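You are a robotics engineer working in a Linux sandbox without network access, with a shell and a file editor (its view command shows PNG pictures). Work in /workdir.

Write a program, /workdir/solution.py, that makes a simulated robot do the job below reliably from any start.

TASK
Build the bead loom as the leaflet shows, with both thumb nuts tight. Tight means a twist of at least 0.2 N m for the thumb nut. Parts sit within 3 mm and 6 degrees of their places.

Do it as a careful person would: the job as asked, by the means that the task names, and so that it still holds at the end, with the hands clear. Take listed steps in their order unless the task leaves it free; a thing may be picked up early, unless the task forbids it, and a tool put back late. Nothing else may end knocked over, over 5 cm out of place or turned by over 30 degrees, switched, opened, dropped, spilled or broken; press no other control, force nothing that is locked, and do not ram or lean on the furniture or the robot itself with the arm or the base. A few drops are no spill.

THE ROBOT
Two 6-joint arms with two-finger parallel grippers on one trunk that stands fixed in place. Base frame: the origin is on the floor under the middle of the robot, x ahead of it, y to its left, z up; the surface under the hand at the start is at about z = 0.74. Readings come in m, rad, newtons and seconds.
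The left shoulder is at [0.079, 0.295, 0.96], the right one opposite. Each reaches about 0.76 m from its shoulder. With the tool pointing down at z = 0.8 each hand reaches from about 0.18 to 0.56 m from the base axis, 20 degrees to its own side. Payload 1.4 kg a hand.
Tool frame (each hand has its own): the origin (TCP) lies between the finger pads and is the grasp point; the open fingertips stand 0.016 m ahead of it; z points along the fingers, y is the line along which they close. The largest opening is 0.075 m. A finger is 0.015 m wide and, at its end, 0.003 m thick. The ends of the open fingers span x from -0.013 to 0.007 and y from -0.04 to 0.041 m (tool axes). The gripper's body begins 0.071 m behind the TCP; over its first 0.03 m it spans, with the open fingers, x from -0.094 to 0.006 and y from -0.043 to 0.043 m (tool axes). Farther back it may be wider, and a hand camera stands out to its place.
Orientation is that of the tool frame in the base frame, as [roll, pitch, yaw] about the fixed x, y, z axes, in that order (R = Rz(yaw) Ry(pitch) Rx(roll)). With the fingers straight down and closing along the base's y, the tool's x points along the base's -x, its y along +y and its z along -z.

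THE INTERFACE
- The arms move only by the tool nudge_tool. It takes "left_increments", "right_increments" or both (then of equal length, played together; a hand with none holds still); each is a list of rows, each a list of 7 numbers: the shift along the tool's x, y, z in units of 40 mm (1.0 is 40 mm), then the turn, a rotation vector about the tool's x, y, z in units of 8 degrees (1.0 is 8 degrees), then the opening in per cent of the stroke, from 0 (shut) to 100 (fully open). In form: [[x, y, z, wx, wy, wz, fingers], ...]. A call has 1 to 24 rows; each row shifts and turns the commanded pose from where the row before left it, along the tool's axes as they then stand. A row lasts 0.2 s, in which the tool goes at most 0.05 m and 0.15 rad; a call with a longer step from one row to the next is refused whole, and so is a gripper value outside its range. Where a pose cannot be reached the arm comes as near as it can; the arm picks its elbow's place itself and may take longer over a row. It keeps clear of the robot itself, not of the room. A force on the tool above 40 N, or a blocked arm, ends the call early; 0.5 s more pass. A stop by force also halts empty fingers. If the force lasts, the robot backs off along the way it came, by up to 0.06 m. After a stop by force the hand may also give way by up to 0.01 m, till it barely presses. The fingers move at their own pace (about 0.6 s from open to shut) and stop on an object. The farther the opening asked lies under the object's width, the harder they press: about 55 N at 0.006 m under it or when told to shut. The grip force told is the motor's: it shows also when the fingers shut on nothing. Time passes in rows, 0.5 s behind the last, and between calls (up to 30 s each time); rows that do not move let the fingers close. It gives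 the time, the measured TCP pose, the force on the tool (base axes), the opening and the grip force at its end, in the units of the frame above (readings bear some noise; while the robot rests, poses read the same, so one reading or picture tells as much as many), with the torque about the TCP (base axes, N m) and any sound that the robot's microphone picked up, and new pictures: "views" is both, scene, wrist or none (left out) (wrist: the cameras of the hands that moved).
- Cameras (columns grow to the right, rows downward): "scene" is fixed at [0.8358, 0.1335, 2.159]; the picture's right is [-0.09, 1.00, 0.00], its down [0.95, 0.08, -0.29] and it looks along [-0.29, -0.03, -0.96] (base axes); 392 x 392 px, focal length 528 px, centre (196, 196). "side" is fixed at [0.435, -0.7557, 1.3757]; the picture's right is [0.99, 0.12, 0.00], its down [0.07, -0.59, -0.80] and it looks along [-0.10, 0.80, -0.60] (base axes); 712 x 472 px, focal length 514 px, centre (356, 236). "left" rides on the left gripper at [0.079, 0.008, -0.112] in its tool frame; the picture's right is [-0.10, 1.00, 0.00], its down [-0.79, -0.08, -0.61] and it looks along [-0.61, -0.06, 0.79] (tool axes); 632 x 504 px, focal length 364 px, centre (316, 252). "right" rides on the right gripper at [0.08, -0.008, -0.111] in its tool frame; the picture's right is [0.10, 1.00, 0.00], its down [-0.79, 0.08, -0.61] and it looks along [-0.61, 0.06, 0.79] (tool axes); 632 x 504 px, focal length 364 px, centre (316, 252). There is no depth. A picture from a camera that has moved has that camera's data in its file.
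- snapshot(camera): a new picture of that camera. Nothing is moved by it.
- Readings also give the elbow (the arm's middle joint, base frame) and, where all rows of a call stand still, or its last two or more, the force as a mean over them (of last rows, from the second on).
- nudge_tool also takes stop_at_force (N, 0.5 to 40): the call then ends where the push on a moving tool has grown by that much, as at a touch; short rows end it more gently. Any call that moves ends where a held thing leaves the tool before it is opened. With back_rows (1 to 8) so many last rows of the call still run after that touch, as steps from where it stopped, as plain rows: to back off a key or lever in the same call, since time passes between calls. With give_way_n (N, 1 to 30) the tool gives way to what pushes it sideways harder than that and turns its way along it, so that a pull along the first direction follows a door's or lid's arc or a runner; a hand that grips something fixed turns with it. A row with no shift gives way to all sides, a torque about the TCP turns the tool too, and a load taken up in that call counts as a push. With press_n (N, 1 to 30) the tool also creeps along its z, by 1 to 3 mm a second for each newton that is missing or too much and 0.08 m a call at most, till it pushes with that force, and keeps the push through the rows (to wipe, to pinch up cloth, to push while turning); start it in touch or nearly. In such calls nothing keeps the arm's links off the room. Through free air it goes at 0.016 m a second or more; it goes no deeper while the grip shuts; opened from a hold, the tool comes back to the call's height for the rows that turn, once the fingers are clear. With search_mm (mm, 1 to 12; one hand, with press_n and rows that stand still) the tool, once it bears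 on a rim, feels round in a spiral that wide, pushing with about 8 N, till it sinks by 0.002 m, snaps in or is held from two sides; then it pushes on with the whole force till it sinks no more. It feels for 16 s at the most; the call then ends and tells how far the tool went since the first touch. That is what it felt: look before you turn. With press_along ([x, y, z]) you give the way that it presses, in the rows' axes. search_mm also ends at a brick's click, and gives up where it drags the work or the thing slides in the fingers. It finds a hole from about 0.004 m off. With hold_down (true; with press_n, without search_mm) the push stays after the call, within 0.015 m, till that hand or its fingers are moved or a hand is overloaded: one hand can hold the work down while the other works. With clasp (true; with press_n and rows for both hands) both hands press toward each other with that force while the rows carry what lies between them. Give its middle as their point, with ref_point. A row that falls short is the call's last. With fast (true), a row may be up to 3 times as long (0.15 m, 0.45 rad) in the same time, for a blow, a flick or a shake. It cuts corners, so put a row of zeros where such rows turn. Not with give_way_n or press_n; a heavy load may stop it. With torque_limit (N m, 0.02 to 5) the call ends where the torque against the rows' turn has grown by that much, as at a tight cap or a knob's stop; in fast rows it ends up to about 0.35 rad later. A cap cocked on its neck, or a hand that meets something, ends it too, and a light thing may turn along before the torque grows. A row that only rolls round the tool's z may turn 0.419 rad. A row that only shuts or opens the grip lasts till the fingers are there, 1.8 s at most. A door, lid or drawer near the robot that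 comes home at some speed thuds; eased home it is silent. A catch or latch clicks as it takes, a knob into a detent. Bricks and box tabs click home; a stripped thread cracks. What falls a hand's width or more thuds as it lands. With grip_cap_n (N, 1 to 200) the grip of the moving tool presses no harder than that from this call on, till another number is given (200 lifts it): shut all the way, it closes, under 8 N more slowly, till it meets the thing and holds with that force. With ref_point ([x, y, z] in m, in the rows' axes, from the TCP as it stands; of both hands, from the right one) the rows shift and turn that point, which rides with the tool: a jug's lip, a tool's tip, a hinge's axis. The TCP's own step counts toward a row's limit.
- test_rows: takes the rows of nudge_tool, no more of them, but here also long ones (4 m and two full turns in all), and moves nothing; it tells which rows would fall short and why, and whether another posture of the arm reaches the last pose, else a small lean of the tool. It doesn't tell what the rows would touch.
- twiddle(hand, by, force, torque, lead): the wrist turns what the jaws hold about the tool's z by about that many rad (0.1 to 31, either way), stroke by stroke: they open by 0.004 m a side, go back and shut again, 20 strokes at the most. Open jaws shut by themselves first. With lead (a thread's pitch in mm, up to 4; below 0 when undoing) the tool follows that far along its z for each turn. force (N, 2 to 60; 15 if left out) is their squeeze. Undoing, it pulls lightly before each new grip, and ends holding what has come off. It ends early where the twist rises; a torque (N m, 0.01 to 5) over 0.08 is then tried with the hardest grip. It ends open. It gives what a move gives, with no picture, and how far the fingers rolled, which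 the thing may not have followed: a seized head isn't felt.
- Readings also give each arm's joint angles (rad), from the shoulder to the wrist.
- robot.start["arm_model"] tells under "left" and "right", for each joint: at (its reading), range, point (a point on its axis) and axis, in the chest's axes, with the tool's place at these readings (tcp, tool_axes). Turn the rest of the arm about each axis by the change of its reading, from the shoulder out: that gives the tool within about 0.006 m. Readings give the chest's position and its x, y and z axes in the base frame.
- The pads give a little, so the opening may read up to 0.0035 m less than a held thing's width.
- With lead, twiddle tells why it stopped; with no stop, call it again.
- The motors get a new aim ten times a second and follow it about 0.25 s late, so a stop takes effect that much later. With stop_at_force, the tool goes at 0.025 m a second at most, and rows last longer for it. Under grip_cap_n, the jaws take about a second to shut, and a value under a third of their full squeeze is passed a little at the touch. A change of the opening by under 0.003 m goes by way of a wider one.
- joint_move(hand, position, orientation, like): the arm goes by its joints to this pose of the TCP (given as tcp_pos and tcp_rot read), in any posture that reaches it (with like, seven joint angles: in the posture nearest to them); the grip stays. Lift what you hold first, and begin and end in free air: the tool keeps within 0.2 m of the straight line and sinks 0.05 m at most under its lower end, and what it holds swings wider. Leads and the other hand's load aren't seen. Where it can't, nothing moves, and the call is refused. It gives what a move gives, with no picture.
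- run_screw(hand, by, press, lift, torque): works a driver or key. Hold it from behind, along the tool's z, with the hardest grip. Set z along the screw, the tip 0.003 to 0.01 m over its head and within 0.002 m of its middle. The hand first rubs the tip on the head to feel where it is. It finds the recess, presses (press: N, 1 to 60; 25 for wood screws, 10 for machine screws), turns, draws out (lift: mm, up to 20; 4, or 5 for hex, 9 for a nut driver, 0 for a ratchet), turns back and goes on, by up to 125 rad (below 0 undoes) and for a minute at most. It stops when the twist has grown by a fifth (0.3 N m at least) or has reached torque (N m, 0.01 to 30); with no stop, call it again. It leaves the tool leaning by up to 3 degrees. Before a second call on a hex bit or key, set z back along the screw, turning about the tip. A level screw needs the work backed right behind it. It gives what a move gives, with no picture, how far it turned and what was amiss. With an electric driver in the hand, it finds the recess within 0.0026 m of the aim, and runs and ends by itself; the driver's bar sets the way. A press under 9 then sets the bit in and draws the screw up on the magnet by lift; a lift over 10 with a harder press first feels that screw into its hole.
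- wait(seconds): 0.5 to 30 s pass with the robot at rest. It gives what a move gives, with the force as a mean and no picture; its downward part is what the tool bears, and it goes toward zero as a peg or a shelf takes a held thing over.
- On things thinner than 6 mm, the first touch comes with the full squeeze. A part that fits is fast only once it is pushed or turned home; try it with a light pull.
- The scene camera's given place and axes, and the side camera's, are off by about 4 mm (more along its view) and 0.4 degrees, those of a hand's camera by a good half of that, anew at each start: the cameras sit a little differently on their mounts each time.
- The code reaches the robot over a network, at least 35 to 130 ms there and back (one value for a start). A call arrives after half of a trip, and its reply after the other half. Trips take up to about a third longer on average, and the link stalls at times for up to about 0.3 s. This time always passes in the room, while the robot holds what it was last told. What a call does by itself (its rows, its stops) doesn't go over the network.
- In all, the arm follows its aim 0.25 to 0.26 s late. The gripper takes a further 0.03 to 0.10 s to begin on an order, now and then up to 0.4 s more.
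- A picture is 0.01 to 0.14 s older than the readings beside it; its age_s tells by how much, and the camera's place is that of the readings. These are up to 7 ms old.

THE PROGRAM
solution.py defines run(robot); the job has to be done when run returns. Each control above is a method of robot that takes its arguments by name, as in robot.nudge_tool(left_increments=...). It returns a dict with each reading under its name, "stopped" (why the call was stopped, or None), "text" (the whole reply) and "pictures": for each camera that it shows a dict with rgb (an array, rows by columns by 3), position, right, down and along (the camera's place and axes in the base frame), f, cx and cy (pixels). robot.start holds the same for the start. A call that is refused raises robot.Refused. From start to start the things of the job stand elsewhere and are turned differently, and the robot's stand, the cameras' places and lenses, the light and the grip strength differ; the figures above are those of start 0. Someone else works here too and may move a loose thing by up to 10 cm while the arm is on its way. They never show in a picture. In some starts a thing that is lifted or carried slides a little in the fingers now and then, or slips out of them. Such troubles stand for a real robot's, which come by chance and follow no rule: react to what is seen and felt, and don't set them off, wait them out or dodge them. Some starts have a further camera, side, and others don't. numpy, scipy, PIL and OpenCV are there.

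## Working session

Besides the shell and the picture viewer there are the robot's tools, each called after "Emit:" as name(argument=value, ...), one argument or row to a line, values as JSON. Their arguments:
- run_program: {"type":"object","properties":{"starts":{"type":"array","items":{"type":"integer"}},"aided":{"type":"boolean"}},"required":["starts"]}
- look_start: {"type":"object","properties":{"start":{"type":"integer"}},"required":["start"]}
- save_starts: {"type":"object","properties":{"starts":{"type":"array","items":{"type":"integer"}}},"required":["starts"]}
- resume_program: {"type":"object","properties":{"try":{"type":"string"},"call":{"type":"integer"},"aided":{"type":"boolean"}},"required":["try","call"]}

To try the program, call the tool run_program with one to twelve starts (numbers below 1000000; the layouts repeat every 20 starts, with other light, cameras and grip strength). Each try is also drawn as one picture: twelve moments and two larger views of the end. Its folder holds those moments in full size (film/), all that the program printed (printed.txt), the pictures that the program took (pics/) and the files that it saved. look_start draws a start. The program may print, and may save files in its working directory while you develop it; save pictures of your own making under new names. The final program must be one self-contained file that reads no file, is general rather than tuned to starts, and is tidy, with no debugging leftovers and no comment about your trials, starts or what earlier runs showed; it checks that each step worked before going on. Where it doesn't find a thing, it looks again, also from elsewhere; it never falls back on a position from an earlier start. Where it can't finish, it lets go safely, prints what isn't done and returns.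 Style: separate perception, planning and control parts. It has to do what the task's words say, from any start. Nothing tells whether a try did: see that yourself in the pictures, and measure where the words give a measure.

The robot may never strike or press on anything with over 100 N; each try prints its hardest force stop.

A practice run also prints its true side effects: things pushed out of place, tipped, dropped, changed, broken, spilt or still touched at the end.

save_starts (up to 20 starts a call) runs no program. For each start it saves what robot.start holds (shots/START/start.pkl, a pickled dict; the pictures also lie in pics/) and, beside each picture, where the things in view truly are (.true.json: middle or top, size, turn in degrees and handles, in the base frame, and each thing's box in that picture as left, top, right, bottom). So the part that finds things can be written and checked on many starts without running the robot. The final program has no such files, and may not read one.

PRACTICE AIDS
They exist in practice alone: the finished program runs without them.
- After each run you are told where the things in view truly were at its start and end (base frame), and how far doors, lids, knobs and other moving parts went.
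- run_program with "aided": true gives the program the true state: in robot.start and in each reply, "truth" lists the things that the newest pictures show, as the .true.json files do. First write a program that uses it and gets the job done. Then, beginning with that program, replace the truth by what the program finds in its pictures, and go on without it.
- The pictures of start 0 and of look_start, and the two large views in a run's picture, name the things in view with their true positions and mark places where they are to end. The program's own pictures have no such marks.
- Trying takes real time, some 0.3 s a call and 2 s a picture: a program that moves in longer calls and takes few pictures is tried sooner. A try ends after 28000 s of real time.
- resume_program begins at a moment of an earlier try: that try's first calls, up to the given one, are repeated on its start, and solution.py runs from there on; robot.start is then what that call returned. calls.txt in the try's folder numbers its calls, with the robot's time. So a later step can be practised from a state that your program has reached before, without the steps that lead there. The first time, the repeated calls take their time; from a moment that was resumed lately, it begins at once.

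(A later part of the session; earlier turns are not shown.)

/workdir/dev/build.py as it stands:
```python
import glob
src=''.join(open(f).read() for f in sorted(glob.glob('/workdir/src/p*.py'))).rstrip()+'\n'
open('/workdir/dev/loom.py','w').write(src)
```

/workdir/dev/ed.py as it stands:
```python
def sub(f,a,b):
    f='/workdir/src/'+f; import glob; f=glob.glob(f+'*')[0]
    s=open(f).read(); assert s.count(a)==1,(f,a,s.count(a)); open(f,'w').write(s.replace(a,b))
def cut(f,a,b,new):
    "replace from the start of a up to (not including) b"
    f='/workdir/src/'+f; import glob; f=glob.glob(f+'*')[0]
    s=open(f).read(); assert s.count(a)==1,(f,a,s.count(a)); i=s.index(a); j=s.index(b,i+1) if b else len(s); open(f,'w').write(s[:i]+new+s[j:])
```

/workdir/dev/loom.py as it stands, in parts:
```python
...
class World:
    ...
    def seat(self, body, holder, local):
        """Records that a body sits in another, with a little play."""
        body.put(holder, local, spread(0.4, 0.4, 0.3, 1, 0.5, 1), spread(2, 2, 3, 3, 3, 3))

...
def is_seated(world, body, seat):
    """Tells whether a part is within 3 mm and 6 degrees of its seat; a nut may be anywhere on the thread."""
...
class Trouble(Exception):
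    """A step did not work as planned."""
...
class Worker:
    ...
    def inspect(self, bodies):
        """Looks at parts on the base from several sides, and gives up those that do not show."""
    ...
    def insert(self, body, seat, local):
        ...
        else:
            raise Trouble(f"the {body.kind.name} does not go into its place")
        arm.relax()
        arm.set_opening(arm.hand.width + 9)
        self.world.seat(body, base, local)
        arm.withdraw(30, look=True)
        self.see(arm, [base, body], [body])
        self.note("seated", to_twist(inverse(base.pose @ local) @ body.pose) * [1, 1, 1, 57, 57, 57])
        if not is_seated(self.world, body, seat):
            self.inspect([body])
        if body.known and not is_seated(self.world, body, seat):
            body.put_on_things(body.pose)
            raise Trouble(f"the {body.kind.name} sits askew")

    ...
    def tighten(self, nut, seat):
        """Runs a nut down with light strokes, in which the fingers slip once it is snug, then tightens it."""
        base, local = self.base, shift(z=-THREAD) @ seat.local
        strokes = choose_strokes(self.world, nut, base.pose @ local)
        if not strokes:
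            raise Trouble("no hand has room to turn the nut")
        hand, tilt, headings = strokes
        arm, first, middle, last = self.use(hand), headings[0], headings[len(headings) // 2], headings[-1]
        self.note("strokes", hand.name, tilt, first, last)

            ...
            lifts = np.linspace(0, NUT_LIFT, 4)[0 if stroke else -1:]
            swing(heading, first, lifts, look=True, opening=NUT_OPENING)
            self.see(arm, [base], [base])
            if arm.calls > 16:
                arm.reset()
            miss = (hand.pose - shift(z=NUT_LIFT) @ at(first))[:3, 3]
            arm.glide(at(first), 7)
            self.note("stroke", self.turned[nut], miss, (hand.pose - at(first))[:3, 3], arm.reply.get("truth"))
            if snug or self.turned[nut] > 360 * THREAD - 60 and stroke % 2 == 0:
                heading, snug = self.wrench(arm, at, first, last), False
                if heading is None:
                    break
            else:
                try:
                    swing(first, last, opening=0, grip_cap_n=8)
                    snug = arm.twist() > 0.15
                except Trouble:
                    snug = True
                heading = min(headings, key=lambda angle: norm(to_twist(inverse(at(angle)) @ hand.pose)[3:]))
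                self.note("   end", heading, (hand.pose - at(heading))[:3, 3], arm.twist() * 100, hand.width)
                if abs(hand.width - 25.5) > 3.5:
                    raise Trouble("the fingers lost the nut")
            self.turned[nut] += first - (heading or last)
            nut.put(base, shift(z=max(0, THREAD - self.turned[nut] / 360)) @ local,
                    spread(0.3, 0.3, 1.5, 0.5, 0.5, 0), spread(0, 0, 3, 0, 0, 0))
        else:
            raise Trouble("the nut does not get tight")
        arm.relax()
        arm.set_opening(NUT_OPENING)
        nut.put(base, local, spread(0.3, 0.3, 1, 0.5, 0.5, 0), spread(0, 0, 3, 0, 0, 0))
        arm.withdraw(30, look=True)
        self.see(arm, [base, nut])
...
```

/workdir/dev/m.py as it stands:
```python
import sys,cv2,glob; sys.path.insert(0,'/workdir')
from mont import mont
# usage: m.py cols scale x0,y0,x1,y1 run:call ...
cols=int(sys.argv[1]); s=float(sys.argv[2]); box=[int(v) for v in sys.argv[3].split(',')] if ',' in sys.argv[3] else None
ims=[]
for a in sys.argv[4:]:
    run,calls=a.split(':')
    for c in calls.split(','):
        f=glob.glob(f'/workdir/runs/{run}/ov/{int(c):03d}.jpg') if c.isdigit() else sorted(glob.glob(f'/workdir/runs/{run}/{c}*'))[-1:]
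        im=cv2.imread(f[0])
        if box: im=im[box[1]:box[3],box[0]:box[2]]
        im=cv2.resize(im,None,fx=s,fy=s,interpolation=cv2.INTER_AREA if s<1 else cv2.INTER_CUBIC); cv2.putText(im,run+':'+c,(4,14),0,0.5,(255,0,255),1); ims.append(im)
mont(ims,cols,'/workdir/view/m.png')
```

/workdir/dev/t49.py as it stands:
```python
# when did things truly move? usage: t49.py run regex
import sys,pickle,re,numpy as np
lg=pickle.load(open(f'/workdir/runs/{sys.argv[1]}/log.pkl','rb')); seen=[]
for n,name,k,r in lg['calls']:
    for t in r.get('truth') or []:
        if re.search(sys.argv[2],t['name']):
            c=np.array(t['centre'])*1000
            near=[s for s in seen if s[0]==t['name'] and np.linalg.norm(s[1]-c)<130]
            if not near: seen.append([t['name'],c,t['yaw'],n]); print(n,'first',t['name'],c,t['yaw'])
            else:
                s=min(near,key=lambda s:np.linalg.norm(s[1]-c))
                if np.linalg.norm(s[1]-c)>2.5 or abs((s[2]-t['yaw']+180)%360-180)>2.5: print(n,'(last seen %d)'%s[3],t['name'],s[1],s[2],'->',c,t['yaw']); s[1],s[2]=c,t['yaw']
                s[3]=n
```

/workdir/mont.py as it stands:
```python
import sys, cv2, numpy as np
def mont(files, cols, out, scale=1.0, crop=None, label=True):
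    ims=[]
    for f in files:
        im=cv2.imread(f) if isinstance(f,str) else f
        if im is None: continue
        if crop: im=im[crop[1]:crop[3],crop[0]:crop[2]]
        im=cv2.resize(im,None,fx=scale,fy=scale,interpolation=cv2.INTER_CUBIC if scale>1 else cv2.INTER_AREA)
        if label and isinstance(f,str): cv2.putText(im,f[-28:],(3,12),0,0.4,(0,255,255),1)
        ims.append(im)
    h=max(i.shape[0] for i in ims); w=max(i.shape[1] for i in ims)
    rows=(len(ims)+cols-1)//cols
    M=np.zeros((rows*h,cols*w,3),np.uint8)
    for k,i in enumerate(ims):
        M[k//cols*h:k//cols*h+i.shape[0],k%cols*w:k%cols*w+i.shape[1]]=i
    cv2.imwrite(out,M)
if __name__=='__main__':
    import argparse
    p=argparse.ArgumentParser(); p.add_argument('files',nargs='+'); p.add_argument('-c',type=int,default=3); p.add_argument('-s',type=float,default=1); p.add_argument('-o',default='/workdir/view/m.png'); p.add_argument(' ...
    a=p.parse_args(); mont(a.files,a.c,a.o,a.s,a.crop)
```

```bash
cd /workdir && python dev/t49.py 030_start125 bar | tail -12; python dev/m.py 3 0.5 - 030_start125:149,152,154,157,160 030_start123:105
```

```text
142 first clamp bar [ 535. -114.  890.] -101.0
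143 (last seen 142) clamp bar [ 535. -114.  890.] -101.0 -> [533. -50. 822.] -86.0
145 (last seen 144) clamp bar [533. -50. 822.] -86.0 -> [533. -62. 803.] -85.0
147 (last seen 146) clamp bar [533. -62. 803.] -85.0 -> [533. -62. 795.] -85.0
148 (last seen 147) clamp bar [533. -62. 795.] -85.0 -> [532. -62. 782.] -85.0
149 (last seen 148) clamp bar [532. -62. 782.] -85.0 -> [532. -62. 775.] -85.0
168 (last seen 167) clamp bar [532. -62. 775.] -85.0 -> [532. -62. 797.] -84.0
170 (last seen 169) clamp bar [532. -62. 797.] -84.0 -> [530. -47. 814.] -85.0
172 (last seen 171) clamp bar [530. -47. 814.] -85.0 -> [535. -63. 804.] -85.0
175 (last seen 174) clamp bar [535. -63. 804.] -85.0 -> [532. -62. 790.] -85.0
176 (last seen 175) clamp bar [532. -62. 790.] -85.0 -> [532. -63. 775.] -85.0
308 (last seen 307) clamp bar [532. -63. 775.] -85.0 -> [531. -62. 775.] -88.0
```

View /workdir/view/m.png

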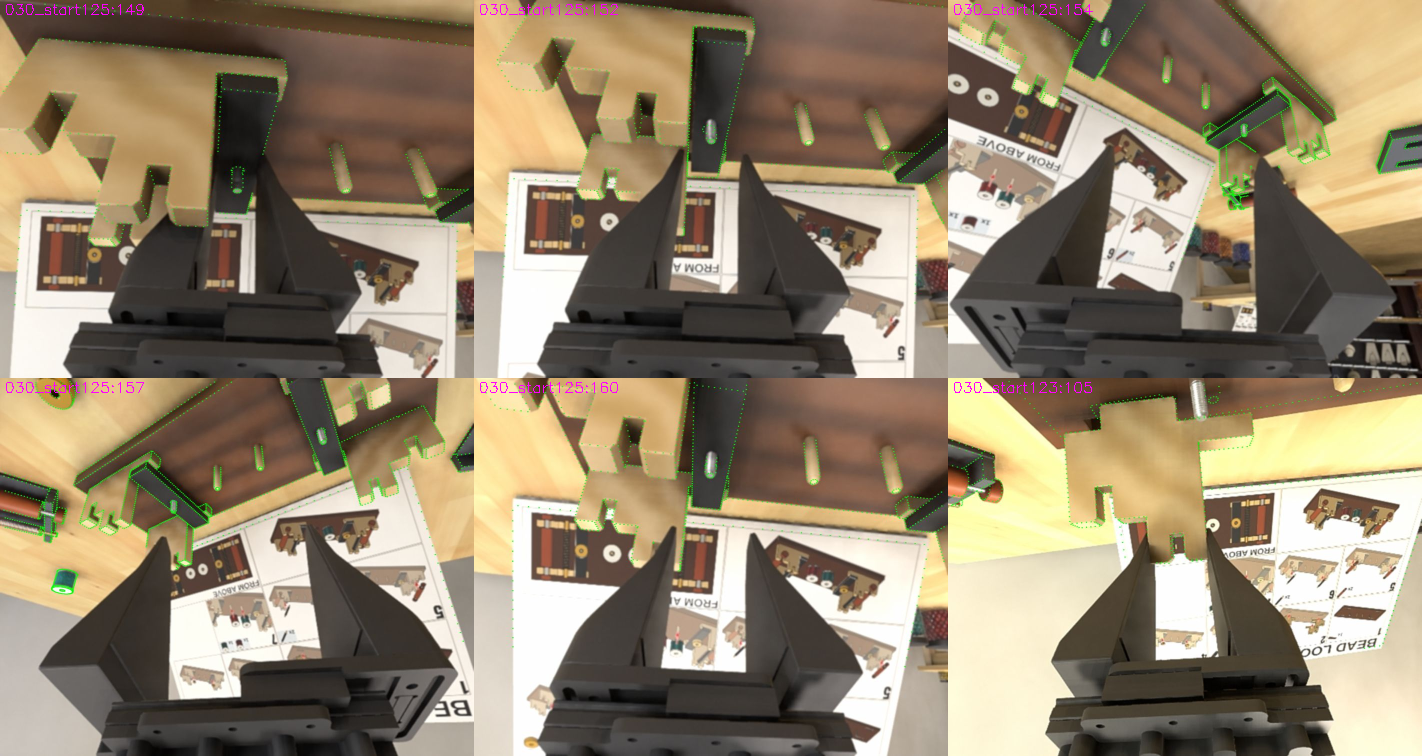

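```bash
cd /workdir/dev && python - <<'E'
from ed import *
sub('p8','''        if not is_seated(self.world, body, seat):
            self.inspect([body])
''','''        if not is_seated(self.world, body, seat):
            self.world.seat(body, base, local)
            self.inspect([body])
''')
sub('p8','''            if snug or self.turned[nut] > 360 * THREAD - 60 and stroke % 2 == 0:
''','''            if snug or self.turned[nut] + first - last > 360 * THREAD - 120:
''')
sub('p8','''                if abs(hand.width - 25.5) > 3.5:
                    raise Trouble("the fingers lost the nut")
''','''                if abs(hand.width - 25.5) > 3.5:
                    self.turned[nut] += first - last
                    raise Trouble("the fingers lost the nut")
''')
sub('p8','''        """Runs a nut down with light strokes, in which the fingers slip once it is snug, then tightens it."""''',
'''        """Runs a nut down with light strokes, in which the fingers would slip on a snug one, then tightens it."""''')
E
cd /workdir; python - <<'E'
import json
for s in range(20):
    th=json.load(open(f'shots/{s}/pics/000_scene.true.json'))
    if s==2: print([k for k in th]); print({k:v for k,v in th.items() if k!='things'})
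    b=[t for t in th['things'] if 'base' in t['name']][0]; print(s,b['centre'],b['yaw'],end=' | ')
E
```

```text
0 [0.484, 0.113, 0.766] -87.0 | 1 [0.455, 0.099, 0.766] -93.0 | ['time_s', 'things']
{'time_s': 0.0}
2 [0.56, -0.043, 0.766] 5.0 | 3 [0.515, 0.041, 0.766] -90.0 | 4 [0.471, 0.048, 0.766] -85.0 | 5 [0.525, 0.019, 0.766] 95.0 | 6 [0.515, 0.035, 0.766] 91.0 | 7 [0.499, -0.001, 0.766] -90.0 | 8 [0.522, 0.033, 0.766] -89.0 | 9 [0.458, -0.063, 0.766] -94.0 | 10 [0.48, 0.03, 0.766] -90.0 | 11 [0.487, 0.065, 0.766] -92.0 | 12 [0.474, 0.084, 0.766] -88.0 | 13 [0.511, 0.115, 0.766] -91.0 | 14 [0.511, -0.032, 0.766] -92.0 | 15 [0.472, 0.12, 0.766] -76.0 | 16 [0.512, 0.065, 0.766] -85.0 | 17 [0.472, 0.047, 0.766] -86.0 | 18 [0.475, -0.01, 0.766] -81.0 | 19 [0.546, -0.033, 0.766] 115.0 | 
```

Emit:
look_start(
  start=2,
)

```text
clock: 0.0
left_tcp_pos: [0.264, 0.4637, 0.9568]
left_tcp_rot: [3.135, -0.009, -3.134]
left_wrist_force: [0.5, -0.5, 0.3]
left_wrist_torque: [0.03, -0.01, 0.01]
left_width: 0.0751
left_gripper_force: 0.0
left_joint angles: [-0.576, 0.103, 0.0, 1.81, 1.232, 1.583, -0.571]
left_elbow: [0.1011, 0.3296, 1.2247]
right_tcp_pos: [0.2615, -0.4632, 0.9839]
right_tcp_rot: [-3.14, -0.014, 3.131]
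right_wrist_force: [0.2, 0.0, -0.9]
right_wrist_torque: [-0.03, -0.02, -0.05]
right_width: 0.0747
right_gripper_force: 0.1
right_joint angles: [-0.583, 0.098, 0.0, 1.71, 1.346, 1.58, -0.572]
right_elbow: [0.097, -0.324, 1.2226]
chest position: [-0.0, 0.0002, 0.9601]
chest axes: [[1.0, 0.0, 0.0], [0.0, 1.0, 0.0], [0.0, 0.0, 1.0]]
pictures: runs/031_start2/pics/000_scene.png, runs/031_start2/pics/000_right.png, runs/031_start2/pics/000_left.png, runs/031_start2/pics/000_side.png
```

View /workdir/runs/031_start2/pics/000_side.png

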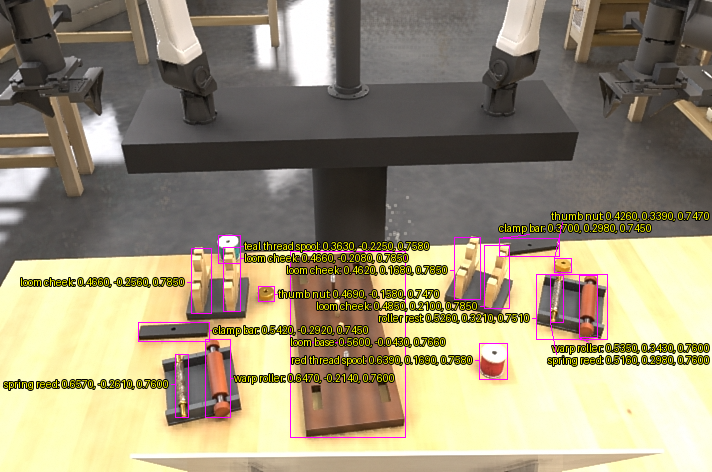

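```bash
cd /workdir && python - <<'E'
import cv2,glob
from mont import mont
fs=sorted(glob.glob('runs/030_start122/pics/*_left.png'))
print(len(fs))
a=cv2.imread('runs/031_start2/pics/000_scene.png'); a=cv2.resize(a,None,fx=2,fy=2,interpolation=cv2.INTER_CUBIC)
b=cv2.imread('runs/030_start122/film.png'); print(b.shape)
cv2.imwrite('view/m.png',a)
E
```

```text
177
(1000, 1280, 3)
```

View /workdir/runs/030_start122/film.png

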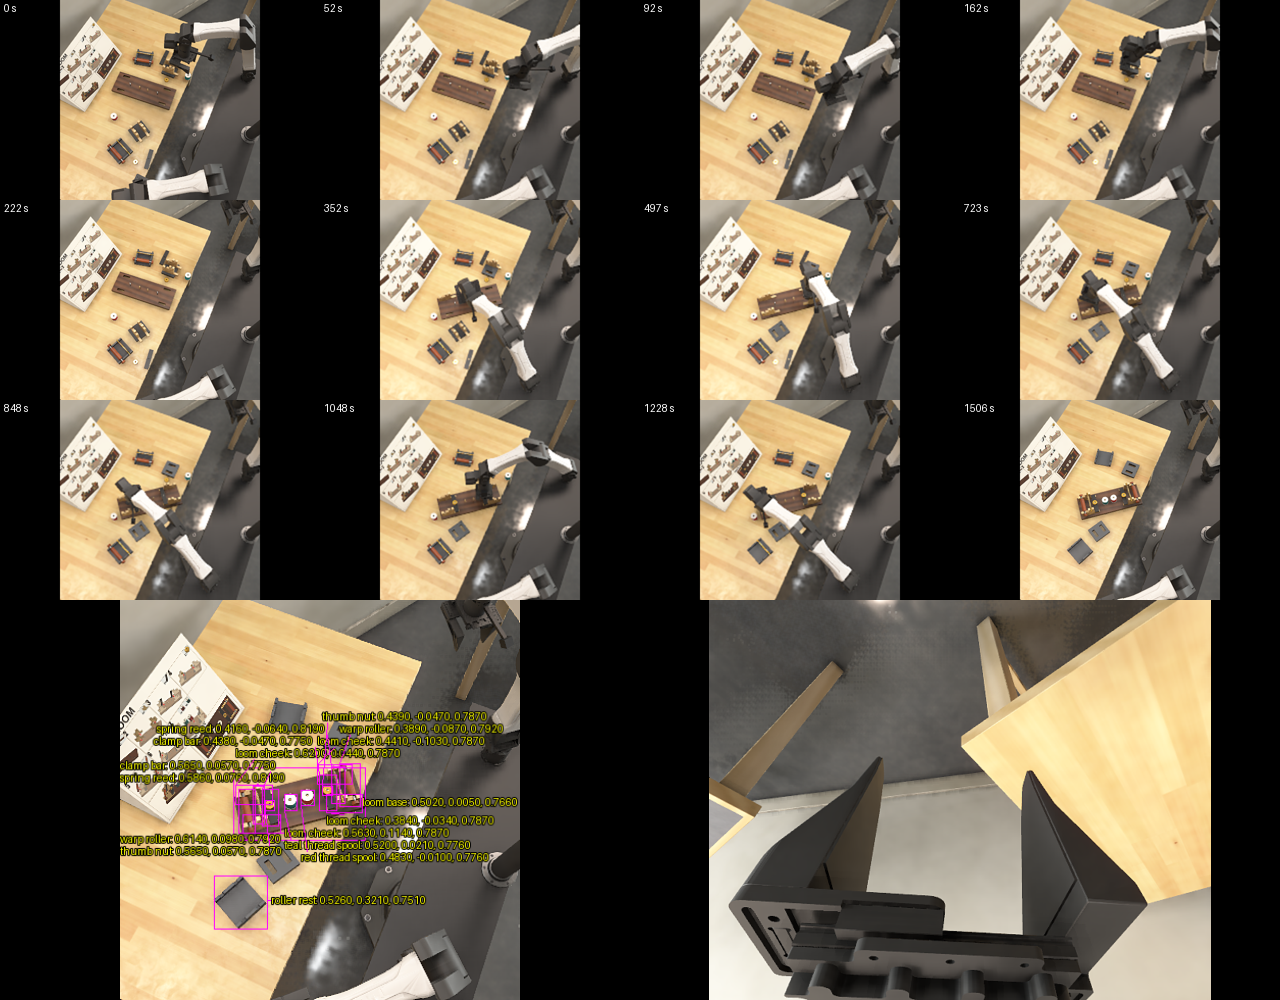

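```bash
cd /workdir && python dev/build.py
```

```text
(no output)
```

Emit:
run_program(
  starts=[128,129,130,131,132,133,134,135,136,137,138,139],
  aided=true,
)

```text
start 128: the program ran to its end; ended at 1316 s after 573 calls; force stops 0; side effects: none; picture: runs/032_start128/film.png
truly, at the start (base frame, m): loom base middle [0.522, 0.033, 0.766], turned -89.0 degrees; loom cheek middle [0.422, 0.355, 0.785], turned -10.0 degrees; loom cheek middle [0.414, 0.308, 0.785], turned -10.0 degrees; warp roller middle [0.602, 0.322, 0.76], turned -122.0 degrees; spring reed middle [0.577, 0.281, 0.76], turned -122.0 degrees; clamp bar middle [0.342, 0.223, 0.745], turned -168.0 degrees; teal thread spool middle [0.542, -0.39, 0.758], turned 79.0 degrees; loom cheek middle [0.401, -0.215, 0.785], turned 25.0 degrees; loom cheek middle [0.421, -0.258, 0.785], turned 25.0 degrees; warp roller middle [0.605, -0.227, 0.76], turned -103.0 degrees; spring reed middle [0.594, -0.274, 0.76], turned -103.0 degrees; clamp bar middle [0.389, -0.342, 0.745], turned 95.0 degrees; red thread spool middle [0.539, 0.416, 0.758], turned 125.0 degrees; thumb nut middle [0.415, 0.207, 0.747], turned 99.0 degrees; thumb nut middle [0.395, 0.124, 0.747], turned -121.0 degrees; cheek stand middle [0.427, 0.33, 0.748], turned -10.0 degrees
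truly, at the end (base frame, m): loom base middle [0.52, 0.034, 0.766], turned -90.0 degrees; loom cheek middle [0.474, 0.15, 0.787], turned 90.0 degrees; loom cheek middle [0.566, -0.081, 0.787], turned -90.0 degrees; warp roller middle [0.518, 0.18, 0.792], turned -90.0 degrees; spring reed middle [0.518, 0.144, 0.819], turned -90.0 degrees; clamp bar middle [0.52, 0.116, 0.775], turned -90.0 degrees; teal thread spool middle [0.52, 0.058, 0.776], turned 125.0 degrees; loom cheek middle [0.564, 0.151, 0.787], turned 90.0 degrees; loom cheek middle [0.476, -0.082, 0.787], turned -90.0 degrees; warp roller middle [0.521, -0.112, 0.792], turned -89.0 degrees; spring reed middle [0.52, -0.076, 0.819], turned -89.0 degrees; clamp bar middle [0.521, -0.048, 0.775], turned 90.0 degrees; red thread spool middle [0.52, 0.01, 0.776], turned 51.0 degrees; thumb nut middle [0.519, 0.116, 0.787], turned 48.0 degrees; thumb nut middle [0.521, -0.048, 0.787], turned 169.0 degrees; cheek stand middle [0.427, 0.33, 0.748], turned -10.0 degrees
Setback: the base is not where it was.
Setback: the base is not where it was.
The loom is built and both nuts are tight.

start 129: the program ran to its end; ended at 1144 s after 492 calls; force stops 0; side effects: none; picture: runs/032_start129/film.png
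truly, at the start (base frame, m): loom base middle [0.458, -0.063, 0.766], turned -94.0 degrees; loom cheek middle [0.409, 0.272, 0.785], turned -11.0 degrees; loom cheek middle [0.399, 0.225, 0.785], turned -11.0 degrees; warp roller middle [0.54, 0.256, 0.76], turned -96.0 degrees; spring reed middle [0.536, 0.208, 0.76], turned -96.0 degrees; clamp bar middle [0.315, 0.049, 0.745], turned 179.0 degrees; teal thread spool middle [0.459, -0.561, 0.758], turned -148.0 degrees; loom cheek middle [0.387, -0.336, 0.785], turned -6.0 degrees; loom cheek middle [0.382, -0.383, 0.785], turned -6.0 degrees; warp roller middle [0.574, -0.295, 0.76], turned -78.0 degrees; spring reed middle [0.584, -0.343, 0.76], turned -78.0 degrees; clamp bar middle [0.521, -0.437, 0.745], turned 137.0 degrees; red thread spool middle [0.354, 0.351, 0.758], turned -178.0 degrees; thumb nut middle [0.311, 0.24, 0.747], turned -19.0 degrees; thumb nut middle [0.382, -0.45, 0.747], turned -82.0 degrees; cheek stand middle [0.413, 0.247, 0.748], turned -11.0 degrees
truly, at the end (base frame, m): loom base middle [0.457, -0.063, 0.766], turned -94.0 degrees; loom cheek middle [0.421, 0.056, 0.787], turned 85.0 degrees; loom cheek middle [0.51, 0.049, 0.787], turned 85.0 degrees; warp roller middle [0.467, 0.083, 0.792], turned -94.0 degrees; spring reed middle [0.464, 0.047, 0.819], turned -94.0 degrees; clamp bar middle [0.463, 0.019, 0.775], turned -94.0 degrees; teal thread spool middle [0.458, -0.039, 0.776], turned -93.0 degrees; loom cheek middle [0.492, -0.182, 0.787], turned -94.0 degrees; loom cheek middle [0.403, -0.176, 0.787], turned -94.0 degrees; warp roller middle [0.445, -0.209, 0.792], turned -94.0 degrees; spring reed middle [0.448, -0.173, 0.819], turned -94.0 degrees; clamp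 bar middle [0.45, -0.145, 0.775], turned 86.0 degrees; red thread spool middle [0.454, -0.087, 0.776], turned 163.0 degrees; thumb nut middle [0.45, -0.145, 0.787], turned -116.0 degrees; thumb nut middle [0.463, 0.019, 0.787], turned -98.0 degrees; cheek stand middle [0.393, -0.36, 0.748], turned -6.0 degrees
Setback: the nut has moved.
Setback: the nut is not where it was.
The loom is built and both nuts are tight.

start 130: the program ran to its end; ended at 1076 s after 473 calls; force stops 0; side effects: none; picture: runs/032_start130/film.png
truly, at the start (base frame, m): loom base middle [0.48, 0.03, 0.766], turned -90.0 degrees; loom cheek middle [0.332, 0.312, 0.785], turned 2.0 degrees; loom cheek middle [0.334, 0.264, 0.785], turned 2.0 degrees; warp roller middle [0.561, 0.296, 0.76], turned -96.0 degrees; spring reed middle [0.556, 0.248, 0.76], turned -96.0 degrees; clamp bar middle [0.558, 0.402, 0.745], turned 71.0 degrees; teal thread spool middle [0.589, -0.35, 0.758], turned 103.0 degrees; loom cheek middle [0.405, -0.211, 0.785], turned 2.0 degrees; loom cheek middle [0.407, -0.259, 0.785], turned 2.0 degrees; warp roller middle [0.566, -0.216, 0.76], turned -89.0 degrees; spring reed middle [0.567, -0.265, 0.76], turned -89.0 degrees; clamp bar middle [0.302, -0.372, 0.745], turned -25.0 degrees; red thread spool middle [0.464, 0.361, 0.758], turned 81.0 degrees; thumb nut middle [0.587, 0.05, 0.747], turned -110.0 degrees; thumb nut middle [0.327, 0.2, 0.747], turned -123.0 degrees; cheek stand middle [0.415, -0.235, 0.748], turned 2.0 degrees
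truly, at the end (base frame, m): loom base middle [0.476, 0.03, 0.766], turned -91.0 degrees; loom cheek middle [0.432, 0.147, 0.787], turned 89.0 degrees; loom cheek middle [0.522, 0.146, 0.787], turned 90.0 degrees; warp roller middle [0.477, 0.176, 0.792], turned -91.0 degrees; spring reed middle [0.476, 0.141, 0.819], turned -91.0 degrees; clamp bar middle [0.477, 0.112, 0.775], turned 90.0 degrees; teal thread spool middle [0.476, 0.055, 0.776], turned 148.0 degrees; loom cheek middle [0.52, -0.086, 0.787], turned -90.0 degrees; loom cheek middle [0.43, -0.085, 0.787], turned -91.0 degrees; warp roller middle [0.474, -0.115, 0.792], turned -90.0 degrees; spring reed middle [0.475, -0.08, 0.819], turned -91.0 degrees; clamp bar middle [0.476, -0.051, 0.775], turned -90.0 degrees; red thread spool middle [0.476, 0.006, 0.776], turned 23.0 degrees; thumb nut middle [0.475, -0.052, 0.787], turned 132.0 degrees; thumb nut middle [0.477, 0.112, 0.787], turned 154.0 degrees; cheek stand middle [0.342, 0.288, 0.748], turned 2.0 degrees
Setback: the red spool is not where it was.
The loom is built and both nuts are tight.

start 131: the program ran to its end; ended at 1121 s after 476 calls; force stops 0; side effects: none; picture: runs/032_start131/film.png
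truly, at the start (base frame, m): loom base middle [0.487, 0.065, 0.766], turned -92.0 degrees; loom cheek middle [0.421, 0.367, 0.785], turned 4.0 degrees; loom cheek middle [0.424, 0.32, 0.785], turned 4.0 degrees; warp roller middle [0.646, 0.3, 0.76], turned -79.0 degrees; spring reed middle [0.655, 0.252, 0.76], turned -79.0 degrees; clamp bar middle [0.457, 0.523, 0.745], turned -152.0 degrees; teal thread spool middle [0.507, -0.338, 0.758], turned 13.0 degrees; loom cheek middle [0.449, -0.16, 0.785], turned -15.0 degrees; loom cheek middle [0.436, -0.206, 0.785], turned -15.0 degrees; warp roller middle [0.643, -0.088, 0.76], turned -76.0 degrees; spring reed middle [0.655, -0.136, 0.76], turned -76.0 degrees; clamp bar middle [0.373, -0.374, 0.745], turned 4.0 degrees; red thread spool middle [0.336, 0.18, 0.758], turned 112.0 degrees; thumb nut middle [0.349, 0.061, 0.747], turned -56.0 degrees; thumb nut middle [0.672, -0.009, 0.747], turned 60.0 degrees; cheek stand middle [0.432, 0.344, 0.748], turned 4.0 degrees
truly, at the end (base frame, m): loom base middle [0.486, 0.065, 0.766], turned -92.0 degrees; loom cheek middle [0.446, 0.183, 0.787], turned 88.0 degrees; loom cheek middle [0.535, 0.179, 0.787], turned 88.0 degrees; warp roller middle [0.491, 0.211, 0.792], turned -92.0 degrees; spring reed middle [0.489, 0.175, 0.819], turned -92.0 degrees; clamp bar middle [0.49, 0.147, 0.775], turned 88.0 degrees; teal thread spool middle [0.487, 0.089, 0.776], turned 54.0 degrees; loom cheek middle [0.527, -0.053, 0.787], turned -92.0 degrees; loom cheek middle [0.437, -0.049, 0.787], turned -92.0 degrees; warp roller middle [0.481, -0.081, 0.792], turned -92.0 degrees; spring reed middle [0.481, -0.045, 0.819], turned -92.0 degrees; clamp bar middle [0.483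, -0.017, 0.775], turned 88.0 degrees; red thread spool middle [0.485, 0.041, 0.776], turned 63.0 degrees; thumb nut middle [0.489, 0.147, 0.787], turned -94.0 degrees; thumb nut middle [0.483, -0.017, 0.787], turned -25.0 degrees; cheek stand middle [0.432, 0.344, 0.748], turned 4.0 degrees
Setback: the nut is not where it was.
The loom is built and both nuts are tight.

start 132: the program ran to its end; ended at 1834 s after 638 calls; force stops 0; side effects: loom reed1 on the floor; picture: runs/032_start132/film.png
truly, at the start (base frame, m): loom base middle [0.474, 0.084, 0.766], turned -88.0 degrees; loom cheek middle [0.304, 0.389, 0.785], turned -24.0 degrees; loom cheek middle [0.285, 0.345, 0.785], turned -24.0 degrees; warp roller middle [0.533, 0.358, 0.76], turned -95.0 degrees; spring reed middle [0.528, 0.31, 0.76], turned -95.0 degrees; clamp bar middle [0.431, 0.486, 0.745], turned 52.0 degrees; teal thread spool middle [0.278, -0.4, 0.758], turned -35.0 degrees; loom cheek middle [0.323, -0.179, 0.785], turned 8.0 degrees; loom cheek middle [0.329, -0.226, 0.785], turned 8.0 degrees; warp roller middle [0.46, -0.152, 0.76], turned -87.0 degrees; spring reed middle [0.462, -0.2, 0.76], turned -87.0 degrees; clamp bar middle [0.598, -0.244, 0.745], turned -18.0 degrees; red thread spool middle [0.288, 0.076, 0.758], turned 83.0 degrees; thumb nut middle [0.259, 0.27, 0.747], turned 147.0 degrees; thumb nut middle [0.459, -0.285, 0.747], turned -84.0 degrees; cheek stand middle [0.303, 0.364, 0.748], turned -24.0 degrees
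truly, at the end (base frame, m): loom base middle [0.471, 0.086, 0.766], turned -89.0 degrees; loom cheek middle [0.427, -0.031, 0.787], turned -89.0 degrees; loom cheek middle [0.514, 0.202, 0.787], turned 91.0 degrees; warp roller middle [0.467, 0.232, 0.792], turned -89.0 degrees; spring reed middle [0.469, 0.196, 0.819], turned -89.0 degrees; clamp bar middle [0.47, 0.167, 0.775], turned 91.0 degrees; teal thread spool middle [0.278, -0.4, 0.758], turned -35.0 degrees; loom cheek middle [0.424, 0.201, 0.787], turned 90.0 degrees; loom cheek middle [0.517, -0.029, 0.787], turned -89.0 degrees; warp roller middle [0.473, -0.06, 0.792], turned -89.0 degrees; spring reed middle [0.351, -0.623, 0.006], turned -141.0 degrees; clamp bar middle [0.472, 0.003, 0.775], turned -89.0 degrees; red thread spool middle [0.288, 0.076, 0.758], turned 83.0 degrees; thumb nut middle [0.469, 0.168, 0.787], turned -177.0 degrees; thumb nut middle [0.472, 0.004, 0.787], turned -88.0 degrees; cheek stand middle [0.303, 0.364, 0.748], turned -24.0 degrees
Setback: stopped in row 9 (right hand): the held thing left the tool; the commanded pose is now the measured one.
Setback: the reed cannot be brought to its place.
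Setback: the reed is nowhere to be seen.
Setback: the reed is nowhere to be seen.
Setback: the reed is nowhere to be seen.
Setback: the reed is nowhere to be seen.
Setback: the reed is nowhere to be seen.
Setback: the reed is nowhere to be seen.
Setback: the reed is nowhere to be seen.
Setback: the reed is nowhere to be seen.
Setback: the reed is nowhere to be seen.
Setback: the reed is nowhere to be seen.
Not done: reed, teal spool, red spool

start 133: the program ran to its end; ended at 1183 s after 514 calls; force stops 0; side effects: none; picture: runs/032_start133/film.png
truly, at the start (base frame, m): loom base middle [0.511, 0.115, 0.766], turned -91.0 degrees; loom cheek middle [0.397, 0.428, 0.785], turned -4.0 degrees; loom cheek middle [0.394, 0.38, 0.785], turned -4.0 degrees; warp roller middle [0.589, 0.409, 0.76], turned -72.0 degrees; spring reed middle [0.604, 0.363, 0.76], turned -72.0 degrees; clamp bar middle [0.647, 0.571, 0.745], turned -150.0 degrees; teal thread spool middle [0.48, -0.295, 0.758], turned -134.0 degrees; loom cheek middle [0.427, -0.103, 0.785], turned -1.0 degrees; loom cheek middle [0.426, -0.151, 0.785], turned -1.0 degrees; warp roller middle [0.691, -0.078, 0.76], turned -117.0 degrees; spring reed middle [0.669, -0.121, 0.76], turned -117.0 degrees; clamp bar middle [0.373, 0.108, 0.745], turned -131.0 degrees; red thread spool middle [0.471, 0.589, 0.758], turned 116.0 degrees; thumb nut middle [0.632, 0.288, 0.747], turned -45.0 degrees; thumb nut middle [0.454, -0.222, 0.747], turned 88.0 degrees; cheek stand middle [0.405, 0.403, 0.748], turned -4.0 degrees
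truly, at the end (base frame, m): loom base middle [0.496, 0.122, 0.766], turned -96.0 degrees; loom cheek middle [0.528, 0.002, 0.787], turned -96.0 degrees; loom cheek middle [0.463, 0.242, 0.787], turned 84.0 degrees; warp roller middle [0.51, 0.267, 0.792], turned -96.0 degrees; spring reed middle [0.506, 0.232, 0.819], turned -96.0 degrees; clamp bar middle [0.488, 0.04, 0.775], turned -98.0 degrees; teal thread spool middle [0.499, 0.146, 0.776], turned -95.0 degrees; loom cheek middle [0.553, 0.233, 0.787], turned 84.0 degrees; loom cheek middle [0.439, 0.011, 0.787], turned -96.0 degrees; warp roller middle [0.481, -0.023, 0.792], turned -96.0 degrees; spring reed middle [0.484, 0.013, 0.819], turned -96.0 degrees; clamp bar middle [0.505, 0.204, 0.775], turned -96.0 degrees; red thread spool middle [0.493, 0.098, 0.776], turned 20.0 degrees; thumb nut middle [0.504, 0.204, 0.787], turned -103.0 degrees; thumb nut middle [0.487, 0.041, 0.787], turned 38.0 degrees; cheek stand middle [0.404, 0.403, 0.748], turned -4.0 degrees
Setback: stopped in row 5 (left hand): the held thing left the tool; the commanded pose is now the measured one.
The loom is built and both nuts are tight.

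start 134: the program ran to its end; ended at 1101 s after 475 calls; force stops 0; side effects: none; picture: runs/032_start134/film.png
truly, at the start (base frame, m): loom base middle [0.511, -0.032, 0.766], turned -92.0 degrees; loom cheek middle [0.377, 0.276, 0.785], turned 12.0 degrees; loom cheek middle [0.387, 0.229, 0.785], turned 12.0 degrees; warp roller middle [0.558, 0.25, 0.76], turned -84.0 degrees; spring reed middle [0.564, 0.202, 0.76], turned -84.0 degrees; clamp bar middle [0.342, 0.428, 0.745], turned 118.0 degrees; teal thread spool middle [0.37, -0.448, 0.758], turned 136.0 degrees; loom cheek middle [0.352, -0.251, 0.785], turned -23.0 degrees; loom cheek middle [0.334, -0.295, 0.785], turned -23.0 degrees; warp roller middle [0.489, -0.295, 0.76], turned -80.0 degrees; spring reed middle [0.498, -0.343, 0.76], turned -80.0 degrees; clamp bar middle [0.315, -0.115, 0.745], turned 176.0 degrees; red thread spool middle [0.46, 0.351, 0.758], turned -14.0 degrees; thumb nut middle [0.269, 0.155, 0.747], turned 80.0 degrees; thumb nut middle [0.288, 0.095, 0.747], turned -90.0 degrees; cheek stand middle [0.351, -0.276, 0.748], turned -23.0 degrees
truly, at the end (base frame, m): loom base middle [0.509, -0.032, 0.766], turned -92.0 degrees; loom cheek middle [0.559, 0.082, 0.787], turned 88.0 degrees; loom cheek middle [0.469, 0.085, 0.787], turned 88.0 degrees; warp roller middle [0.515, 0.113, 0.792], turned -92.0 degrees; spring reed middle [0.512, 0.078, 0.819], turned -92.0 degrees; clamp bar middle [0.512, 0.05, 0.775], turned 88.0 degrees; teal thread spool middle [0.509, -0.008, 0.776], turned -166.0 degrees; loom cheek middle [0.549, -0.15, 0.787], turned -92.0 degrees; loom cheek middle [0.46, -0.147, 0.787], turned -92.0 degrees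; warp roller middle [0.503, -0.178, 0.792], turned -92.0 degrees; spring reed middle [0.504, -0.142, 0.819], turned -92.0 degrees; clamp bar middle [0.506, -0.115, 0.775], turned 88.0 degrees; red thread spool middle [0.508, -0.056, 0.776], turned -76.0 degrees; thumb nut middle [0.506, -0.114, 0.787], turned -34.0 degrees; thumb nut middle [0.512, 0.05, 0.787], turned -98.0 degrees; cheek stand middle [0.352, -0.277, 0.748], turned -23.0 degrees
Setback: stopped in row 8 (left hand): the held thing left the tool; the commanded pose is now the measured one.
The loom is built and both nuts are tight.

start 135: the program ran to its end; ended at 1091 s after 471 calls; force stops 0; side effects: none; picture: runs/032_start135/film.png
truly, at the start (base frame, m): loom base middle [0.472, 0.12, 0.766], turned -76.0 degrees; loom cheek middle [0.312, 0.404, 0.785], turned 6.0 degrees; loom cheek middle [0.316, 0.357, 0.785], turned 6.0 degrees; warp roller middle [0.46, 0.414, 0.76], turned -71.0 degrees; spring reed middle [0.476, 0.368, 0.76], turned -71.0 degrees; clamp bar middle [0.366, 0.56, 0.745], turned 5.0 degrees; teal thread spool middle [0.361, -0.27, 0.758], turned -136.0 degrees; loom cheek middle [0.325, -0.157, 0.785], turned -5.0 degrees; loom cheek middle [0.321, -0.205, 0.785], turned -5.0 degrees; warp roller middle [0.477, -0.14, 0.76], turned -101.0 degrees; spring reed middle [0.468, -0.188, 0.76], turned -101.0 degrees; clamp bar middle [0.235, -0.188, 0.745], turned 9.0 degrees; red thread spool middle [0.422, 0.545, 0.758], turned 158.0 degrees; thumb nut middle [0.26, 0.559, 0.747], turned 118.0 degrees; thumb nut middle [0.459, -0.254, 0.747], turned -162.0 degrees; cheek stand middle [0.323, 0.381, 0.748], turned 6.0 degrees
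truly, at the end (base frame, m): loom base middle [0.469, 0.121, 0.766], turned -76.0 degrees; loom cheek middle [0.398, 0.222, 0.787], turned 104.0 degrees; loom cheek middle [0.485, 0.244, 0.787], turned 104.0 degrees; warp roller middle [0.434, 0.262, 0.792], turned -76.0 degrees; spring reed middle [0.442, 0.227, 0.819], turned -76.0 degrees; clamp bar middle [0.489, 0.042, 0.775], turned -76.0 degrees; teal thread spool middle [0.463, 0.144, 0.776], turned -91.0 degrees; loom cheek middle [0.454, -0.003, 0.787], turned -76.0 degrees; loom cheek middle [0.541, 0.019, 0.787], turned -76.0 degrees; warp roller middle [0.504, -0.021, 0.792], turned -76.0 degrees; spring reed middle [0.495, 0.014, 0.819], turned -76.0 degrees; clamp bar middle [0.449, 0.201, 0.775], turned 104.0 degrees; red thread spool middle [0.475, 0.098, 0.776], turned 81.0 degrees; thumb nut middle [0.449, 0.2, 0.787], turned -23.0 degrees; thumb nut middle [0.489, 0.041, 0.787], turned 176.0 degrees; cheek stand middle [0.323, 0.381, 0.748], turned 6.0 degrees
The loom is built and both nuts are tight.

start 136: the program ran to its end; ended at 1207 s after 524 calls; force stops 0; side effects: none; picture: runs/032_start136/film.png
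truly, at the start (base frame, m): loom base middle [0.512, 0.065, 0.766], turned -85.0 degrees; loom cheek middle [0.354, 0.323, 0.785], turned -22.0 degrees; loom cheek middle [0.336, 0.279, 0.785], turned -22.0 degrees; warp roller middle [0.483, 0.385, 0.76], turned -88.0 degrees; spring reed middle [0.484, 0.337, 0.76], turned -88.0 degrees; clamp bar middle [0.412, 0.544, 0.745], turned 77.0 degrees; teal thread spool middle [0.356, 0.067, 0.758], turned 130.0 degrees; loom cheek middle [0.333, -0.171, 0.785], turned -1.0 degrees; loom cheek middle [0.332, -0.219, 0.785], turned -1.0 degrees; warp roller middle [0.529, -0.182, 0.76], turned -65.0 degrees; spring reed middle [0.549, -0.226, 0.76], turned -65.0 degrees; clamp bar middle [0.362, -0.388, 0.745], turned 149.0 degrees; red thread spool middle [0.673, 0.361, 0.758], turned 115.0 degrees; thumb nut middle [0.345, 0.187, 0.747], turned -146.0 degrees; thumb nut middle [0.434, -0.257, 0.747], turned 101.0 degrees; cheek stand middle [0.353, 0.298, 0.748], turned -22.0 degrees
truly, at the end (base frame, m): loom base middle [0.511, 0.064, 0.766], turned -85.0 degrees; loom cheek middle [0.476, -0.055, 0.787], turned -85.0 degrees; loom cheek middle [0.456, 0.176, 0.787], turned 95.0 degrees; warp roller middle [0.497, 0.209, 0.792], turned -85.0 degrees; spring reed middle [0.501, 0.174, 0.819], turned -85.0 degrees; clamp bar middle [0.503, 0.146, 0.775], turned 95.0 degrees; teal thread spool middle [0.508, 0.088, 0.776], turned 136.0 degrees; loom cheek middle [0.545, 0.184, 0.787], turned 95.0 degrees; loom cheek middle [0.565, -0.047, 0.787], turned -85.0 degrees; warp roller middle [0.523, -0.081, 0.792], turned -85.0 degrees; spring reed middle [0.519, -0.045, 0.819], turned -85.0 degrees; clamp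 bar middle [0.518, -0.017, 0.775], turned 95.0 degrees; red thread spool middle [0.512, 0.04, 0.776], turned 121.0 degrees; thumb nut middle [0.503, 0.146, 0.787], turned 167.0 degrees; thumb nut middle [0.518, -0.017, 0.787], turned 57.0 degrees; cheek stand middle [0.353, 0.298, 0.748], turned -22.0 degrees
The loom is built and both nuts are tight.

start 137: the program ran to its end; ended at 1090 s after 481 calls; force stops 0; side effects: none; picture: runs/032_start137/film.png
truly, at the start (base frame, m): loom base middle [0.472, 0.047, 0.766], turned -86.0 degrees; loom cheek middle [0.396, 0.32, 0.785], turned 5.0 degrees; loom cheek middle [0.4, 0.272, 0.785], turned 5.0 degrees; warp roller middle [0.656, 0.3, 0.76], turned -69.0 degrees; spring reed middle [0.673, 0.255, 0.76], turned -69.0 degrees; clamp bar middle [0.373, 0.476, 0.745], turned -88.0 degrees; teal thread spool middle [0.387, -0.353, 0.758], turned -19.0 degrees; loom cheek middle [0.361, -0.215, 0.785], turned 24.0 degrees; loom cheek middle [0.38, -0.259, 0.785], turned 24.0 degrees; warp roller middle [0.519, -0.178, 0.76], turned -87.0 degrees; spring reed middle [0.522, -0.226, 0.76], turned -87.0 degrees; clamp bar middle [0.328, -0.073, 0.745], turned -10.0 degrees; red thread spool middle [0.329, 0.388, 0.758], turned 117.0 degrees; thumb nut middle [0.322, 0.16, 0.747], turned 96.0 degrees; thumb nut middle [0.588, -0.022, 0.747], turned -159.0 degrees; cheek stand middle [0.407, 0.297, 0.748], turned 5.0 degrees
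truly, at the end (base frame, m): loom base middle [0.472, 0.047, 0.766], turned -86.0 degrees; loom cheek middle [0.419, 0.161, 0.787], turned 94.0 degrees; loom cheek middle [0.509, 0.166, 0.787], turned 93.0 degrees; warp roller middle [0.461, 0.193, 0.792], turned -87.0 degrees; spring reed middle [0.463, 0.157, 0.819], turned -86.0 degrees; clamp bar middle [0.467, 0.13, 0.775], turned -86.0 degrees; teal thread spool middle [0.47, 0.072, 0.776], turned 44.0 degrees; loom cheek middle [0.524, -0.066, 0.787], turned -86.0 degrees; loom cheek middle [0.434, -0.071, 0.787], turned -86.0 degrees; warp roller middle [0.48, -0.099, 0.792], turned -86.0 degrees; spring reed middle [0.477, -0.063, 0.819], turned -86.0 degrees; clamp bar middle [0.476, -0.035, 0.775], turned -86.0 degrees; red thread spool middle [0.473, 0.024, 0.776], turned 60.0 degrees; thumb nut middle [0.466, 0.129, 0.787], turned 77.0 degrees; thumb nut middle [0.477, -0.034, 0.787], turned 123.0 degrees; cheek stand middle [0.407, 0.297, 0.748], turned 5.0 degrees
The loom is built and both nuts are tight.

start 138: the program ran to its end; ended at 1030 s after 449 calls; force stops 0; side effects: none; picture: runs/032_start138/film.png
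truly, at the start (base frame, m): loom base middle [0.475, -0.01, 0.766], turned -81.0 degrees; loom cheek middle [0.364, 0.301, 0.785], turned -14.0 degrees; loom cheek middle [0.353, 0.254, 0.785], turned -14.0 degrees; warp roller middle [0.582, 0.279, 0.76], turned -88.0 degrees; spring reed middle [0.584, 0.231, 0.76], turned -88.0 degrees; clamp bar middle [0.484, 0.383, 0.745], turned -117.0 degrees; teal thread spool middle [0.609, -0.1, 0.758], turned -92.0 degrees; loom cheek middle [0.35, -0.262, 0.785], turned -29.0 degrees; loom cheek middle [0.327, -0.304, 0.785], turned -29.0 degrees; warp roller middle [0.509, -0.246, 0.76], turned -96.0 degrees; spring reed middle [0.504, -0.294, 0.76], turned -96.0 degrees; clamp bar middle [0.462, -0.391, 0.745], turned -38.0 degrees; red thread spool middle [0.576, 0.357, 0.758], turned 39.0 degrees; thumb nut middle [0.328, 0.009, 0.747], turned 69.0 degrees; thumb nut middle [0.309, -0.465, 0.747], turned 95.0 degrees; cheek stand middle [0.367, 0.275, 0.748], turned -14.0 degrees
truly, at the end (base frame, m): loom base middle [0.473, -0.01, 0.766], turned -82.0 degrees; loom cheek middle [0.412, 0.098, 0.787], turned 98.0 degrees; loom cheek middle [0.501, 0.111, 0.787], turned 98.0 degrees; warp roller middle [0.451, 0.135, 0.792], turned -82.0 degrees; spring reed middle [0.458, 0.099, 0.819], turned -81.0 degrees; clamp bar middle [0.461, 0.071, 0.775], turned -81.0 degrees; teal thread spool middle [0.47, 0.013, 0.776], turned -84.0 degrees; loom cheek middle [0.535, -0.118, 0.787], turned -81.0 degrees; loom cheek middle [0.446, -0.131, 0.787], turned -81.0 degrees; warp roller middle [0.495, -0.155, 0.792], turned -81.0 degrees; spring reed middle [0.489, -0.119, 0.819], turned -82.0 degrees; clamp bar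 middle [0.486, -0.091, 0.775], turned -81.0 degrees; red thread spool middle [0.477, -0.034, 0.776], turned -14.0 degrees; thumb nut middle [0.461, 0.071, 0.787], turned 25.0 degrees; thumb nut middle [0.486, -0.091, 0.787], turned 129.0 degrees; cheek stand middle [0.346, -0.287, 0.748], turned -29.0 degrees
The loom is built and both nuts are tight.

start 139: the program ran to its end; ended at 1279 s after 556 calls; force stops 0; side effects: none; picture: runs/032_start139/film.png
truly, at the start (base frame, m): loom base middle [0.546, -0.033, 0.766], turned 115.0 degrees; loom cheek middle [0.4, 0.243, 0.785], turned -9.0 degrees; loom cheek middle [0.393, 0.196, 0.785], turned -9.0 degrees; warp roller middle [0.567, 0.277, 0.76], turned -95.0 degrees; spring reed middle [0.562, 0.229, 0.76], turned -95.0 degrees; clamp bar middle [0.6, 0.412, 0.745], turned 43.0 degrees; teal thread spool middle [0.36, -0.147, 0.758], turned -103.0 degrees; loom cheek middle [0.412, -0.272, 0.785], turned 1.0 degrees; loom cheek middle [0.413, -0.32, 0.785], turned 1.0 degrees; warp roller middle [0.638, -0.274, 0.76], turned -71.0 degrees; spring reed middle [0.655, -0.32, 0.76], turned -71.0 degrees; clamp bar middle [0.447, -0.449, 0.745], turned 99.0 degrees; red thread spool middle [0.494, 0.401, 0.758], turned 37.0 degrees; thumb nut middle [0.372, -0.048, 0.747], turned 123.0 degrees; thumb nut middle [0.461, -0.396, 0.747], turned -38.0 degrees; cheek stand middle [0.422, -0.296, 0.748], turned 1.0 degrees
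truly, at the end (base frame, m): loom base middle [0.541, -0.038, 0.766], turned 114.0 degrees; loom cheek middle [0.536, 0.086, 0.787], turned 113.0 degrees; loom cheek middle [0.629, -0.126, 0.787], turned -67.0 degrees; warp roller middle [0.482, 0.095, 0.792], turned -67.0 degrees; spring reed middle [0.497, 0.063, 0.819], turned -66.0 degrees; clamp bar middle [0.508, 0.036, 0.775], turned 111.0 degrees; teal thread spool middle [0.531, -0.016, 0.776], turned -94.0 degrees; loom cheek middle [0.547, -0.162, 0.787], turned -66.0 degrees; loom cheek middle [0.454, 0.05, 0.787], turned 114.0 degrees; warp roller middle [0.6, -0.172, 0.792], turned -67.0 degrees; spring reed middle [0.585, -0.139, 0.819], turned -66.0 degrees; clamp bar middle [0.574, -0.113, 0.775], turned 115.0 degrees; red thread spool middle [0.552, -0.06, 0.776], turned 1.0 degrees; thumb nut middle [0.509, 0.037, 0.787], turned 82.0 degrees; thumb nut middle [0.574, -0.113, 0.787], turned -58.0 degrees; cheek stand middle [0.422, -0.296, 0.748], turned 1.0 degrees
The loom is built and both nuts are tight.
```

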